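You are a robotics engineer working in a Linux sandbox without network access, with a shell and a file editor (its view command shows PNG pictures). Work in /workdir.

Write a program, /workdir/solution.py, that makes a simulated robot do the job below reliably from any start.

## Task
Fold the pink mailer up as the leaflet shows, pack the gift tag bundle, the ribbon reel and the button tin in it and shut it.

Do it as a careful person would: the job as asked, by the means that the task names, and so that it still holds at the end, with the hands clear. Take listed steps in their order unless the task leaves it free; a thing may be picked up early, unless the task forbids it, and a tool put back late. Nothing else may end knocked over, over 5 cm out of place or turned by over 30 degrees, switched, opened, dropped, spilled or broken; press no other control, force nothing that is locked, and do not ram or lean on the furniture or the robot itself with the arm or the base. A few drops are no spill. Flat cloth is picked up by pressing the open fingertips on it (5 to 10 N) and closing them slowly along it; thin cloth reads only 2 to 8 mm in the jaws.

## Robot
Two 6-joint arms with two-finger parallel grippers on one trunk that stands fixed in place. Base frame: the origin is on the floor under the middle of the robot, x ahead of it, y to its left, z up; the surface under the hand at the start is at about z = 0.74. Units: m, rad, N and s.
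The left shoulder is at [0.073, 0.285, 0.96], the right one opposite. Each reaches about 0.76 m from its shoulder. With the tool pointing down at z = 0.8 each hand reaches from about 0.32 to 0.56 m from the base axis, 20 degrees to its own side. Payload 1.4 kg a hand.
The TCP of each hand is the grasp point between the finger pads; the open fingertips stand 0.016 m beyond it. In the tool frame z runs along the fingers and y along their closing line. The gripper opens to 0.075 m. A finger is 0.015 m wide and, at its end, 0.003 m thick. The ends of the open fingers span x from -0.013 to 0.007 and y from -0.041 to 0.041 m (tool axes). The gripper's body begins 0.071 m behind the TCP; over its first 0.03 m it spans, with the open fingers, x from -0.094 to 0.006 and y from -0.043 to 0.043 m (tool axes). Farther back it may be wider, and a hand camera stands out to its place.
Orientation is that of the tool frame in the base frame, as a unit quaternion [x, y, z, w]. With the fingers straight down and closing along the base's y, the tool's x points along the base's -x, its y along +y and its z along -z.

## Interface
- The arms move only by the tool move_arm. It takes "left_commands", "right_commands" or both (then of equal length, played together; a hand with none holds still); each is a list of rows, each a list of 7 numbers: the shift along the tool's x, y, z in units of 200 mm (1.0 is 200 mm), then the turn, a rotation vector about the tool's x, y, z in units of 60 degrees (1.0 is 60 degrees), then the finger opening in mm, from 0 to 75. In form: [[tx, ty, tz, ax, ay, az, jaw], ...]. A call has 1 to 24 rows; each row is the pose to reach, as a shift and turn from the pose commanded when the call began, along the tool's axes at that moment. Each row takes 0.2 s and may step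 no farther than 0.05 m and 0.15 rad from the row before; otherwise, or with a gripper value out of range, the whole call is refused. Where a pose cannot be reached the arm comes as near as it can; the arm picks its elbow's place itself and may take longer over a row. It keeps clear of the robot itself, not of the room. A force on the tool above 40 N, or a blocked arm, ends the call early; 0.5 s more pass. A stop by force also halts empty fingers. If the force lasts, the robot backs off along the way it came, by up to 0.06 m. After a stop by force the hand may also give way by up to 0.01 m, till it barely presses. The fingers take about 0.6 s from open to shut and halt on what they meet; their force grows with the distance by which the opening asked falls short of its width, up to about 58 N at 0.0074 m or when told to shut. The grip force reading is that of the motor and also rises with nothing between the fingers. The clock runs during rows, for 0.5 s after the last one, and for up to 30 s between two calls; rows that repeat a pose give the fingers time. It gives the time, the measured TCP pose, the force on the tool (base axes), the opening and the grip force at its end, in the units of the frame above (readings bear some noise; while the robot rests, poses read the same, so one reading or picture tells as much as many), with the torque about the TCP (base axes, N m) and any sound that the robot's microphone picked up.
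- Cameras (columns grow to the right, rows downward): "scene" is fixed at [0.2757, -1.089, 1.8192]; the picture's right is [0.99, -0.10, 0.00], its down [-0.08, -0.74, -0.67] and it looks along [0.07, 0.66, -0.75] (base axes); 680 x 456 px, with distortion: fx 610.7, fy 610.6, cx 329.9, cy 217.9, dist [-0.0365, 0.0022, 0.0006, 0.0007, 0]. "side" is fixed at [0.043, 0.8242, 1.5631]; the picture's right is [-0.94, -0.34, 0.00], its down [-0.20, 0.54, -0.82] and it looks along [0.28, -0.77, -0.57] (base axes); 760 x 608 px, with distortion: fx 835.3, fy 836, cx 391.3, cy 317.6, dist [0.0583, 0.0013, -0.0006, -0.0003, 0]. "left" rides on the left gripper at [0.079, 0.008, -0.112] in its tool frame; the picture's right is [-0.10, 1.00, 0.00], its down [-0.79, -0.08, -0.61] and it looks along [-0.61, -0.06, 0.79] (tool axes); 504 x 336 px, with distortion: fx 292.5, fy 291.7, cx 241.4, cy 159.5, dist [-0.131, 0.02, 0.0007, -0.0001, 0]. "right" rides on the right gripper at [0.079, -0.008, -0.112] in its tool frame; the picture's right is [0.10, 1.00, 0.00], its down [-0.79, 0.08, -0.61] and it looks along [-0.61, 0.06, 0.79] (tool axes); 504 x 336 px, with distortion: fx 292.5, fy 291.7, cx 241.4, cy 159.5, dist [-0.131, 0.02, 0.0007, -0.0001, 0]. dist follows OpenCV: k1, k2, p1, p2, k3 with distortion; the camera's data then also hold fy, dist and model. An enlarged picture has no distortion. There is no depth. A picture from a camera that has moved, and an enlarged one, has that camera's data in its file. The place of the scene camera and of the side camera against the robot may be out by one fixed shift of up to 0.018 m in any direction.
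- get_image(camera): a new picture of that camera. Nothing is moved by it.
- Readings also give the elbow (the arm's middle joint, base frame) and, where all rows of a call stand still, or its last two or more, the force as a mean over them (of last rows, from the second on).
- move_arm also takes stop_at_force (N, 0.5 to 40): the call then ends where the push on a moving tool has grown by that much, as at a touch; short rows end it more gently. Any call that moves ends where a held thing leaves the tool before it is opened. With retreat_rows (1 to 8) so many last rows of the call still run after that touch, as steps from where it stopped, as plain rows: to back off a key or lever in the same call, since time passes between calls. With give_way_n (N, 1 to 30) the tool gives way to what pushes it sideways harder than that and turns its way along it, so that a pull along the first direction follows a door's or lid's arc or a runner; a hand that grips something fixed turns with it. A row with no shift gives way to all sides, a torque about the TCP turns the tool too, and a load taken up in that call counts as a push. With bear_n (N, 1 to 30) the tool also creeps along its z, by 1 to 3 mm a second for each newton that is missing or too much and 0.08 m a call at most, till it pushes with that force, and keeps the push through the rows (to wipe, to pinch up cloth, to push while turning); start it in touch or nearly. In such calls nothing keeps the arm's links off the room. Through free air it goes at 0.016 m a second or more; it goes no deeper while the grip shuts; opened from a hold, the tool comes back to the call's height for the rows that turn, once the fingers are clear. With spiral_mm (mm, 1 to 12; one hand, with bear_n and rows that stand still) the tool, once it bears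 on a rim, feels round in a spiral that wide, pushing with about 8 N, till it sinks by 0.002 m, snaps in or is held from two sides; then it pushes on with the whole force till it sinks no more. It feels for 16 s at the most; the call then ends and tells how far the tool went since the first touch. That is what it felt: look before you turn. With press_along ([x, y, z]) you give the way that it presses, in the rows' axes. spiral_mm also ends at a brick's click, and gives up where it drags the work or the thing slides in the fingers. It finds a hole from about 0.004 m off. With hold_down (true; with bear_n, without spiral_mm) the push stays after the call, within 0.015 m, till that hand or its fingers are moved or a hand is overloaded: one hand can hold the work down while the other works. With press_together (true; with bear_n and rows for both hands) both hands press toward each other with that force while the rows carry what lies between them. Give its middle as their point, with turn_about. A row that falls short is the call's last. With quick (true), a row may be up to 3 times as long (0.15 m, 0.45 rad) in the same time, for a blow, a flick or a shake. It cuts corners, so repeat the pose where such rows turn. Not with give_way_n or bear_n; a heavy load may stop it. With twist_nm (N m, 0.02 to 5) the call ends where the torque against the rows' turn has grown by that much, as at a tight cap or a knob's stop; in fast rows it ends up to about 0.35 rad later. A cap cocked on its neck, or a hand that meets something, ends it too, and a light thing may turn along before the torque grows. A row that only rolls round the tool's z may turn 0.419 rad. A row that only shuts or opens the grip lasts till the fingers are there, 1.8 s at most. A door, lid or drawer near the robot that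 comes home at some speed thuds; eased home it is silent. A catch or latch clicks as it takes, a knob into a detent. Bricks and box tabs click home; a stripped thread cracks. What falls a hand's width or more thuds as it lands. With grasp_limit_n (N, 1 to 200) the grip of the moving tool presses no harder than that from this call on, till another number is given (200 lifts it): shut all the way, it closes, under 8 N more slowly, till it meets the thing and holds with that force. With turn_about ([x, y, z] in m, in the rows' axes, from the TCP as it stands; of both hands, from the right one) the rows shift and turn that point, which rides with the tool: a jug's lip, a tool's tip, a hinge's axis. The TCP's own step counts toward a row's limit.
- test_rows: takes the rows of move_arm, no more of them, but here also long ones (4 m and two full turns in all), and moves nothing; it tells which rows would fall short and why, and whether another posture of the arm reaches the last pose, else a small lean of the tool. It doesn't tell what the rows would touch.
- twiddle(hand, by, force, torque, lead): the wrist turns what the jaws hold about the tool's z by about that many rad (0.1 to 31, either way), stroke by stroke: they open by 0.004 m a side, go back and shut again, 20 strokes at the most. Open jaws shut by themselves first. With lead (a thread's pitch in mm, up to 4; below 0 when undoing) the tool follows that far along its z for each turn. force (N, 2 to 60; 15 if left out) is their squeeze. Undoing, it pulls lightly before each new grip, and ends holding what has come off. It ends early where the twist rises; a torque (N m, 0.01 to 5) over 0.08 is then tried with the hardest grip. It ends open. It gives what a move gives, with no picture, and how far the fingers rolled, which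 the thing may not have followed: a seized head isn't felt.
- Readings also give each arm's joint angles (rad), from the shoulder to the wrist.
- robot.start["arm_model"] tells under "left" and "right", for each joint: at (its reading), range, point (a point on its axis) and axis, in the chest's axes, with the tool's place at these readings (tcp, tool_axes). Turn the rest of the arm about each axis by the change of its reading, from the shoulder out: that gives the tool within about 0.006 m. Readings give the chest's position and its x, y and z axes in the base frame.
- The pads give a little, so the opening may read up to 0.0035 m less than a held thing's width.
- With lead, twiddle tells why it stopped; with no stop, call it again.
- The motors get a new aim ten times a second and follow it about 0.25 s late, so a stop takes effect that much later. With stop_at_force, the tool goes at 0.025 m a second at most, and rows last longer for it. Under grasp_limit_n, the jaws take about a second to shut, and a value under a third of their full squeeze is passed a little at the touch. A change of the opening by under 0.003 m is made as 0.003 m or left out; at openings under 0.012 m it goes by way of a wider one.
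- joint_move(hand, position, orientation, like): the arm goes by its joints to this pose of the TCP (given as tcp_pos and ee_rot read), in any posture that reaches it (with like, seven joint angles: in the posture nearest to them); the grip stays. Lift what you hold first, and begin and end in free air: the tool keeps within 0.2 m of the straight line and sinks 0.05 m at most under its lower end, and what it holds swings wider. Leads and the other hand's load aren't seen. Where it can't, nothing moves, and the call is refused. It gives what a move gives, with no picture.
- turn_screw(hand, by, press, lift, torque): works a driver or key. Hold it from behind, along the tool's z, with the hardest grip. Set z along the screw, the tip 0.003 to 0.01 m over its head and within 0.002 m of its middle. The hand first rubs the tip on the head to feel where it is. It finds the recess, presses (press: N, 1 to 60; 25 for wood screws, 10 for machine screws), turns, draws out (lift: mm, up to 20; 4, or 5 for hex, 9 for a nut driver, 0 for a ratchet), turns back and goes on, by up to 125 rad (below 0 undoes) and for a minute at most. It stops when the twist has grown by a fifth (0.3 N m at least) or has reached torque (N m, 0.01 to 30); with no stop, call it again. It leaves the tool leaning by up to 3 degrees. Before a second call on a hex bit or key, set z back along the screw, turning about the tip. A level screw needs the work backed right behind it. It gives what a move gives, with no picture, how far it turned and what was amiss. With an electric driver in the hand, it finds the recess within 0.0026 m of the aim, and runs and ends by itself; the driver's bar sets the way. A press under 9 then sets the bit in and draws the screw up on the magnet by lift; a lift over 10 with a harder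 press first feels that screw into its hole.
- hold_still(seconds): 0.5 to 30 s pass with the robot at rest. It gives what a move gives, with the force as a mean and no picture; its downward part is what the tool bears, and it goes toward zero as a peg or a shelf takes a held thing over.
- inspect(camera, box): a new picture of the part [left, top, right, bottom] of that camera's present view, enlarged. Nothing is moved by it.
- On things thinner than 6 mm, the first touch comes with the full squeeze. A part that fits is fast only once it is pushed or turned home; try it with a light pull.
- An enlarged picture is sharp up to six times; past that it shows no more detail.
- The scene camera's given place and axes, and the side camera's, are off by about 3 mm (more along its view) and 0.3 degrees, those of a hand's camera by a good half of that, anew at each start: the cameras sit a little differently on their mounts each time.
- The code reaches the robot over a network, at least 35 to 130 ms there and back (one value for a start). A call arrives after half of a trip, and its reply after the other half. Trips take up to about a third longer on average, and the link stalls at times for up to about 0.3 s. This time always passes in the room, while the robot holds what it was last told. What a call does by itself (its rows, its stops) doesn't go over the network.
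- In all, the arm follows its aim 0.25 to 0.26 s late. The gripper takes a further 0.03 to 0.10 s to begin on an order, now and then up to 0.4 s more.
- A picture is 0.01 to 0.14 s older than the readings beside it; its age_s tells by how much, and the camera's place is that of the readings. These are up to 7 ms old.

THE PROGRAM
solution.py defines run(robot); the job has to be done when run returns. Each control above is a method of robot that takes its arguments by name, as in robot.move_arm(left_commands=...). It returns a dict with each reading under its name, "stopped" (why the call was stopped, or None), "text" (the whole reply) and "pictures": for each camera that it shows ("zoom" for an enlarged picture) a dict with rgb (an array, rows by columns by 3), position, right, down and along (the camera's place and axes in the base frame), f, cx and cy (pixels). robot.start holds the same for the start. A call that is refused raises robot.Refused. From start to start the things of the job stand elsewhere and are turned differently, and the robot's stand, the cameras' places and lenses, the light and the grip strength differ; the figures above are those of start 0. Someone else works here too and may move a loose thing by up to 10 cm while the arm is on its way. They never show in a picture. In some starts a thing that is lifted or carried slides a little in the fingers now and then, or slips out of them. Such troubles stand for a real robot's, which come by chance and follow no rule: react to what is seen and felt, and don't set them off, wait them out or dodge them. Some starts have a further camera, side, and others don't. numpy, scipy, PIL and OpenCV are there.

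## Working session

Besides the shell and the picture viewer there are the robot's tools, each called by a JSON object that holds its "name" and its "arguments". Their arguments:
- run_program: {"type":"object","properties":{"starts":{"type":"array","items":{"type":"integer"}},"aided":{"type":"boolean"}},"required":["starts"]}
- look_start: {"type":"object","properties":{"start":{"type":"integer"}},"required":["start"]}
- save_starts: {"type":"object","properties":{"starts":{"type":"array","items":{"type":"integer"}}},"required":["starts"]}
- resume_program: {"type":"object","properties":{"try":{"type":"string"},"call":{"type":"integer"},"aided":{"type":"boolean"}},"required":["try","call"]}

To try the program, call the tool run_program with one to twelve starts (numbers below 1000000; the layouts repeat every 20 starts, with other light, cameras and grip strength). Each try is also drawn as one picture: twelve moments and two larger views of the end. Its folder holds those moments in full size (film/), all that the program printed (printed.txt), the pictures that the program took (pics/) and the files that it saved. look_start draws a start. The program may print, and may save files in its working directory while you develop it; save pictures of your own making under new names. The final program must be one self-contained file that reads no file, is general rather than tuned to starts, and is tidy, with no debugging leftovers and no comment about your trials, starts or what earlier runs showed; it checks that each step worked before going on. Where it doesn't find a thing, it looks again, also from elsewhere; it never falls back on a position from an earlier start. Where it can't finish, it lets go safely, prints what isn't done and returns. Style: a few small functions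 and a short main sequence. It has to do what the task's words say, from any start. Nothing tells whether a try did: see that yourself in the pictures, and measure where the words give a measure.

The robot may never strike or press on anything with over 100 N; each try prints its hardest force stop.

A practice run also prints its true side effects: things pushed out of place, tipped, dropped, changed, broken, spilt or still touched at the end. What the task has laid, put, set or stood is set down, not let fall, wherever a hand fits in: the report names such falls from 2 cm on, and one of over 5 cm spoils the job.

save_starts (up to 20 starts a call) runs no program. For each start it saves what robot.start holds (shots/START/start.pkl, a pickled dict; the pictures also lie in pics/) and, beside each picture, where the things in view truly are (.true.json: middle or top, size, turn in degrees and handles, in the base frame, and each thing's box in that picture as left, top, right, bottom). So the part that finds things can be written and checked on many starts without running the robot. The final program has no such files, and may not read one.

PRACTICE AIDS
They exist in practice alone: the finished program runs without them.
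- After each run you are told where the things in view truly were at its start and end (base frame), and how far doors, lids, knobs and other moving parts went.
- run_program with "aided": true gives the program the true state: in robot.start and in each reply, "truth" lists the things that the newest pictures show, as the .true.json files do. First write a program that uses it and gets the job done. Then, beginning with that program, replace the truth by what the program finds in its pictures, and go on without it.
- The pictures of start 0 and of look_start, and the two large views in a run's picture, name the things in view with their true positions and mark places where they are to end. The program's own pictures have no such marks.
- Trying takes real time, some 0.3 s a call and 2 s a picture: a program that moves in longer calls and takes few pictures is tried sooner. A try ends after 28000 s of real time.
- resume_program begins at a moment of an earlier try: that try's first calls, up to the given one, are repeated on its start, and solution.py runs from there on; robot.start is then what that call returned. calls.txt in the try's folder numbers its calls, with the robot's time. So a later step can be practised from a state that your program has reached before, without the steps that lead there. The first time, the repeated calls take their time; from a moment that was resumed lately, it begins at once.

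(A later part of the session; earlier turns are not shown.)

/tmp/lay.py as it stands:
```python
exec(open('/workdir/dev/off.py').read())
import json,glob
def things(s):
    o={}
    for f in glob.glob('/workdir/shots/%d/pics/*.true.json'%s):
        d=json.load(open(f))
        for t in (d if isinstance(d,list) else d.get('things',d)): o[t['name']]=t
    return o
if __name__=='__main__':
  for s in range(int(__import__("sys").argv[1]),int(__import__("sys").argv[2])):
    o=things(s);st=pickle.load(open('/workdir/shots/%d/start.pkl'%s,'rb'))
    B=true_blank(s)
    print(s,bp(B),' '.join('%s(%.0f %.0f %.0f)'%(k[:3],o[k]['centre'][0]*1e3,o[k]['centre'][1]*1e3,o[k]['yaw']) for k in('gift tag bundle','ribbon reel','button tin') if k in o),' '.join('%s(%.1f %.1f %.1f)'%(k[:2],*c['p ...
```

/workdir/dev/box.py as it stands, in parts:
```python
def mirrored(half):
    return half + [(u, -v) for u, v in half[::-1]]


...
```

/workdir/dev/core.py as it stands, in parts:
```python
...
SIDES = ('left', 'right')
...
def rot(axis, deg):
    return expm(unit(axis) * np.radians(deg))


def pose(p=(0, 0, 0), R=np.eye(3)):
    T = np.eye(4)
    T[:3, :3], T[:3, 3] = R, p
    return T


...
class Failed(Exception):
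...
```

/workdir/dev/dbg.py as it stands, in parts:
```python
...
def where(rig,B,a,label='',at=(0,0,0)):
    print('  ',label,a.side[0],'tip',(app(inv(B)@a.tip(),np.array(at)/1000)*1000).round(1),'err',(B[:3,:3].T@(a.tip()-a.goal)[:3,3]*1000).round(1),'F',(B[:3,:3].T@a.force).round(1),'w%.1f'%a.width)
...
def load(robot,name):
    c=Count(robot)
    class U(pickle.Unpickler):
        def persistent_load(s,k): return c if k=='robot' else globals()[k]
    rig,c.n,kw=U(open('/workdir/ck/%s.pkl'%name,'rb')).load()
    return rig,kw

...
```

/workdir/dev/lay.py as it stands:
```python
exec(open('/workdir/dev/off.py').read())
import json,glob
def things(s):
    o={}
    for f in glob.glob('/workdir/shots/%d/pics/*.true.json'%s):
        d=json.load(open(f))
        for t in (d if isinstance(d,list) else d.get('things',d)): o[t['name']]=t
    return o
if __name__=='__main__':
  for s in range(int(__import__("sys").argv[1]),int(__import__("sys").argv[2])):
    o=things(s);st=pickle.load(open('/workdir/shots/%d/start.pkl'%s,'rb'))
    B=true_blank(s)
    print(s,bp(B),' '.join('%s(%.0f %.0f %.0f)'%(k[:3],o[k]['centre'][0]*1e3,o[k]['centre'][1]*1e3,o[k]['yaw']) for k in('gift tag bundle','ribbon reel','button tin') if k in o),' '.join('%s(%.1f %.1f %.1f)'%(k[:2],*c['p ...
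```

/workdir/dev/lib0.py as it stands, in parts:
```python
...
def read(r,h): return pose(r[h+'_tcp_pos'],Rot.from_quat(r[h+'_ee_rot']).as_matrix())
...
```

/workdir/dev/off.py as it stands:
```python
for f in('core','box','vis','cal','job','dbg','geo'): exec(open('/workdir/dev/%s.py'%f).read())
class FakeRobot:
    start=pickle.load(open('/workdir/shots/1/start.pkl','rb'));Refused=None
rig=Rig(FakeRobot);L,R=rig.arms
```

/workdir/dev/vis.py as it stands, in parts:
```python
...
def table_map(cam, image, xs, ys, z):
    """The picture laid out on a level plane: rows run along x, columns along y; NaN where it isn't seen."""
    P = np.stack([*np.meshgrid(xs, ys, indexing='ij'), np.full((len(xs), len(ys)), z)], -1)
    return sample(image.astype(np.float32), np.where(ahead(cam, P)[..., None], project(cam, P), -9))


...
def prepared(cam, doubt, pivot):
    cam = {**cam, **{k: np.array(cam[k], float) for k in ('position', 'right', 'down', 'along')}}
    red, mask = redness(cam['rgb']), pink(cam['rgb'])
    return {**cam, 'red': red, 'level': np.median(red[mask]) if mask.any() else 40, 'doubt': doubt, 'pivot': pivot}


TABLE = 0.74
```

View /tmp/m.png

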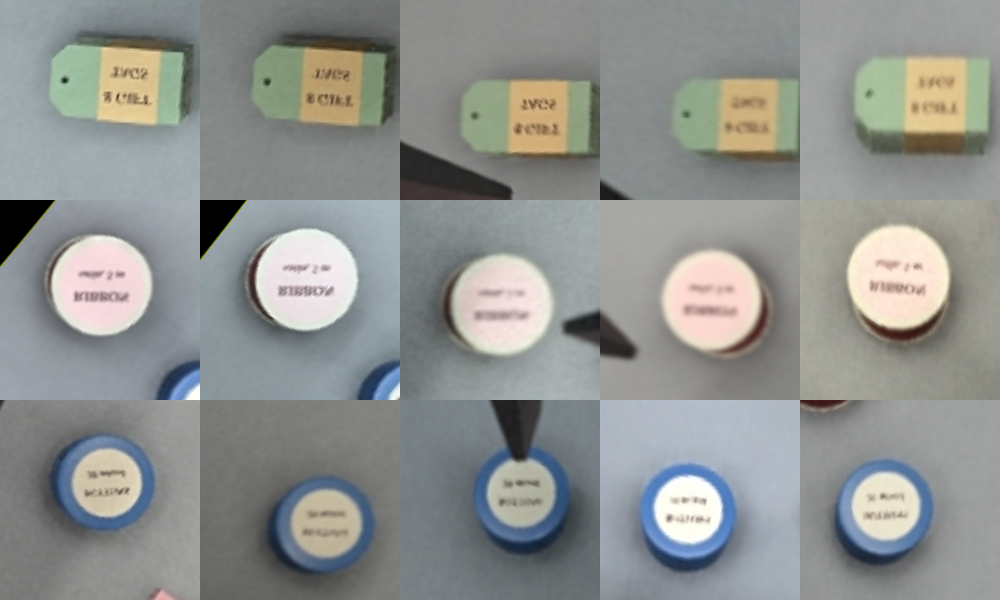

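```bash
cd /workdir; cat > dev/items.py <<'E'


def disc(r):
    return [r * np.array([np.cos(a), np.sin(a)]) for a in np.arange(32) * np.pi / 16]


# Per thing: its width in the jaws, the colour of its sides, and the shapes (mm) and colours on its top.
TALL = 0.016
GREY, PINK = (140, 142, 145), (200, 140, 152)
THINGS = {
    'gift tag bundle': (37, (60, 75, 55), [(mirrored([(-33, 11), (-24, 18.5), (33, 18.5)]), (135, 172, 135)),
                                           (mirrored([(-8, 18.5), (21, 18.5)]), (205, 168, 115))]),
    'ribbon reel': (50, (85, 45, 50), [(disc(25), (228, 222, 210)), (disc(21), (228, 207, 207))]),
    'button tin': (48, (40, 70, 110), [(disc(24), (75, 118, 175)), (disc(17), (205, 200, 185))])}


def contrasts(rgb):
    r, g, b = np.moveaxis(np.log(rgb.astype(np.float32) + 25), -1, 0)
    return np.dstack([(r + g + b) / 3, 2 * (r - g), r + g - 2 * b])


def likeness(name, turn, slant, cell, ground):
    """How a thing looks, laid out on the plane of its top, from a camera that sees its foot shifted by slant."""
    _, side, shapes = THINGS[name]
    n = int(0.042 / cell)
    image = np.full((6 * n + 3, 6 * n + 3, 3), ground, np.uint8)
    for outline, colour, shift in [(shapes[0][0], side, s * slant) for s in np.linspace(0, 1, 6)] + [(*s, 0) for s in shapes]:
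        p = (np.array(outline) / 1000 @ rot(Z, turn)[:2, :2].T + shift) * 3 / cell + 3 * n + 1
        cv2.fillPoly(image, [np.int32(p[:, ::-1] * 16)], colour, shift=4)
    return contrasts(cv2.GaussianBlur(cv2.resize(image, None, fx=1 / 3, fy=1 / 3, interpolation=cv2.INTER_AREA), (0, 0), 0.6))


def match_thing(cam, name, centre, span, cell, turns, ground):
    xs, ys = (c + np.arange(-s - 0.042, s + 0.042, cell) for c, s in zip(centre, span))
    view = table_map(cam, cam['rgb'], xs, ys, centre[2] + TALL)
    view = contrasts(np.where(np.isnan(view), np.array(ground) * 0.7, view))
    ray = centre - cam['position']
    best = (-1,)
    for turn in turns if name == 'gift tag bundle' else [0]:
        look = likeness(name, turn, TALL * ray[:2] / ray[2], cell, ground)
        _, value, _, (j, i) = cv2.minMaxLoc(cv2.matchTemplate(view, look, cv2.TM_CCOEFF_NORMED))
        best = max(best, (value, xs[i + len(look) // 2], ys[j + len(look) // 2], turn))
    return best


def find_thing(cams, name, centre=(0.48, 0, TABLE), span=(0.3, 0.7), ground=GREY):
    """A thing's place as the best of the pictures shows it, or None."""
    found = []
    for cam in cams:
        _, x, y, turn = match_thing(cam, name, np.array(centre), span, 0.003, range(0, 360, 15), ground)
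        found.append(match_thing(cam, name, np.array([x, y, centre[2]]), (0.008, 0.008), 0.001, range(turn - 12, turn + 13, 3), ground))
    value, x, y, turn = max(found)
    print('   thing', name, np.round(found, 3).tolist())
    return pose([x, y, centre[2]], rot(Z, turn)) if value > 0.7 else None


def find_leaflet(cams):
    """The x of the leaflet's foot: the nearest long, straight rise from the table's grey to white."""
    xs, ys = np.arange(0.5, 0.95, 0.003), np.arange(-0.4, 0.3, 0.005)
    score = 0
    for cam in cams:
        white = table_map(cam, cam['rgb'].min(2), xs, ys, TABLE)
        rise = white[6:] / (white[:-6] + 1)
        score = score + ((rise > 1.15) & (white[:-6] > 70)).mean(1)
    return xs[3 + np.argmax(np.convolve(score, np.ones(5), 'same'))], score.max()
E
cat > /tmp/it3.py <<'E'
exec(open('/tmp/lay.py').read().split("if __name__")[0]);exec(open('/workdir/dev/items.py').read().replace("print(","0 and print("))
edge={**dict.fromkeys((2,5,6,10,18),.2),**dict.fromkeys((0,3,4,11,13,15,16,19),.25),**dict.fromkeys((1,7,8,12,14,17),.3),9:.36}
T={n:[] for n in THINGS};Fa={n:[] for n in THINGS};t=time.time();o_=[]
for s in range(40):
    o=things(s);st=pickle.load(open('/workdir/shots/%d/start.pkl'%s,'rb'))
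    cams=[prepared(c,None,None) for k,c in st['pictures'].items() if k not in SIDES]
    o_.append('%d:%s'%(s,'/'.join('%.0f(%.2f)'%((f-edge[s%20])*1e3,v) for f,v in [find_leaflet([c]) for c in cams])))
    for n in THINGS:
        if n not in o: continue
        for c in cams:
            v,x,y,turn=match_thing(c,n,np.array([.48,0,TABLE]),(.3,.7),.003,range(0,360,15),GREY)
            v,x,y,turn=match_thing(c,n,np.array([x,y,TABLE]),(.008,.008),.001,range(turn-12,turn+13,3),GREY)
            (T if np.hypot(x-o[n]['centre'][0],y-o[n]['centre'][1])<.04 else Fa)[n].append(round(v,2))
print(' '.join(o_),time.time()-t)
for n in THINGS: print(n,len(T[n]),'true',sorted(T[n])[:16],'median',np.median(T[n]),'false',len(Fa[n]),sorted(Fa[n])[-8:])
E
python3 /tmp/it3.py
```

```text
0:415(0.61)/415(0.61) 1:419(0.62)/401(0.62) 2:420(0.62)/417(0.61) 3:409(0.61)/418(0.50) 4:406(0.62)/400(0.63) 5:660(0.60)/399(0.50) 6:426(0.44)/399(0.60) 7:416(0.63)/413(0.59) 8:401(0.44)/407(0.54) 9:422(0.63)/422(0.64) 10:408(0.62)/537(0.46) 11:406(0.56)/406(0.39) 12:380(0.63)/401(0.49) 13:412(0.61)/394(0.61) 14:413(0.61)/398(0.61) 15:385(0.60)/520(0.50) 16:403(0.41)/403(0.43) 17:392(0.66)/608(0.67) 18:360(0.61)/351(0.53) 19:418(0.64)/421(0.61) 20:505(0.46)/409(0.49) 21:398(0.61)/413(0.59) 22:408(0.53)/402(0.62) 23:415(0.62)/427(0.59) 24:391(0.62)/634(0.72) 25:399(0.58)/390(0.39) 26:417(0.63)/420(0.46) 27:398(0.62)/401(0.61) 28:401(0.45)/506(0.30) 29:407(0.62)/410(0.62) 30:402(0.62)/402(0.61) 31:406(0.58)/610(0.82) 32:404(0.62)/398(0.58) 33:409(0.61)/418(0.61) 34:404(0.62)/419(0.62) 35:409(0.58)/622(0.56) 36:409(0.44)/409(0.41) 37:398(0.64)/398(0.63) 38:360(0.62)/369(0.63) 39:421(0.41)/412(0.62) 42.12384390830994
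gift tag bundle 76 true [0.75, 0.77, 0.78, 0.78, 0.79, 0.8, 0.81, 0.81, 0.81, 0.82, 0.82, 0.82, 0.83, 0.84, 0.85, 0.85] median 0.88 false 4 [0.37, 0.43, 0.45, 0.51]
ribbon reel 59 true [0.49, 0.53, 0.55, 0.56, 0.56, 0.58, 0.61, 0.65, 0.68, 0.76, 0.76, 0.77, 0.8, 0.81, 0.81, 0.82] median 0.85 false 21 [0.59, 0.6, 0.63, 0.65, 0.66, 0.66, 0.73, 0.73]
button tin 61 true [0.46, 0.52, 0.53, 0.65, 0.7, 0.74, 0.8, 0.8, 0.81, 0.81, 0.81, 0.81, 0.81, 0.81, 0.81, 0.82] median 0.88 false 19 [0.36, 0.37, 0.37, 0.37, 0.39, 0.39, 0.4, 0.41]
```

```bash
cd /workdir; python3 - <<'E'
s=open('dev/items.py').read()
i=s.index('def find_leaflet')
s=s[:i]+'''def find_leaflet(cams):
    """The x of the leaflet's foot: the nearest long, straight rise from the table's grey to white."""
    xs, ys = np.arange(0.45, 0.95, 0.002), np.arange(-0.45, 0.35, 0.005)
    found = []
    for cam in cams:
        white = table_map(cam, cam['rgb'].min(2), xs, ys, TABLE)
        rise = white[8:] / (white[:-8] + 1)
        long = np.flatnonzero(((rise > 1.15) & (white[:-8] > 70)).mean(1) > 0.25)
        found += [xs[long[0] + 7]] if len(long) else []
    if not found:
        raise Failed('the leaflet is not in sight')
    return min(found)
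'''
open('dev/items.py','w').write(s)
s=open('/tmp/it3.py').read()
s=s.replace("'%.0f(%.2f)'%((f-edge[s%20])*1e3,v) for f,v in [find_leaflet([c]) for c in cams]","'%.0f'%((fl([c])-edge[s%20])*1e3) for c in cams").replace("T={n","def fl(c):\n    try: return find_leaflet(c)\n    except Failed: return np.nan\nT={n",1)
s=s.replace("            (T if","            if n=='ribbon reel' and v>.6 and np.hypot(x-o[n]['centre'][0],y-o[n]['centre'][1])>.04: print(s,round(v,2),round(x,2),round(y,2),o.get('button tin',{}).get('centre'))\n            (T if")
open('/tmp/it3.py','w').write(s)
E
python3 /tmp/it3.py | head -12
```

```text
0 0.66 0.75 -0.1 [0.429, -0.527, 0.748]
2 0.73 0.72 0.0 [0.34, -0.343, 0.748]
16 0.65 0.73 -0.12 [0.571, -0.375, 0.748]
16 0.66 0.75 -0.11 [0.571, -0.375, 0.748]
31 0.73 0.75 -0.03 [0.308, -0.31, 0.748]
37 0.63 0.78 -0.01 [0.663, -0.326, 0.748]
0:416/416 1:418/400 2:420/416 3:408/418 4:406/400 5:398/400 6:426/400 7:416/412 8:396/404 9:420/420 10:406/392 11:406/410 12:382/402 13:412/396 14:412/398 15:384/378 16:400/400 17:394/388 18:360/352 19:418/420 20:400/410 21:400/414 22:410/402 23:414/428 24:390/388 25:398/390 26:418/420 27:398/402 28:398/508 29:406/410 30:402/400 31:402/384 32:402/398 33:408/416 34:404/418 35:408/398 36:406/406 37:398/398 38:360/368 39:422/412 42.51231908798218
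gift tag bundle 76 true [0.75, 0.77, 0.78, 0.78, 0.79, 0.8, 0.81, 0.81, 0.81, 0.82, 0.82, 0.82, 0.83, 0.84, 0.85, 0.85] median 0.88 false 4 [0.37, 0.43, 0.45, 0.51]
ribbon reel 59 true [0.49, 0.53, 0.55, 0.56, 0.56, 0.58, 0.61, 0.65, 0.68, 0.76, 0.76, 0.77, 0.8, 0.81, 0.81, 0.82] median 0.85 false 21 [0.59, 0.6, 0.63, 0.65, 0.66, 0.66, 0.73, 0.73]
button tin 61 true [0.46, 0.52, 0.53, 0.65, 0.7, 0.74, 0.8, 0.8, 0.81, 0.81, 0.81, 0.81, 0.81, 0.81, 0.81, 0.82] median 0.88 false 19 [0.36, 0.37, 0.37, 0.37, 0.39, 0.39, 0.4, 0.41]
```

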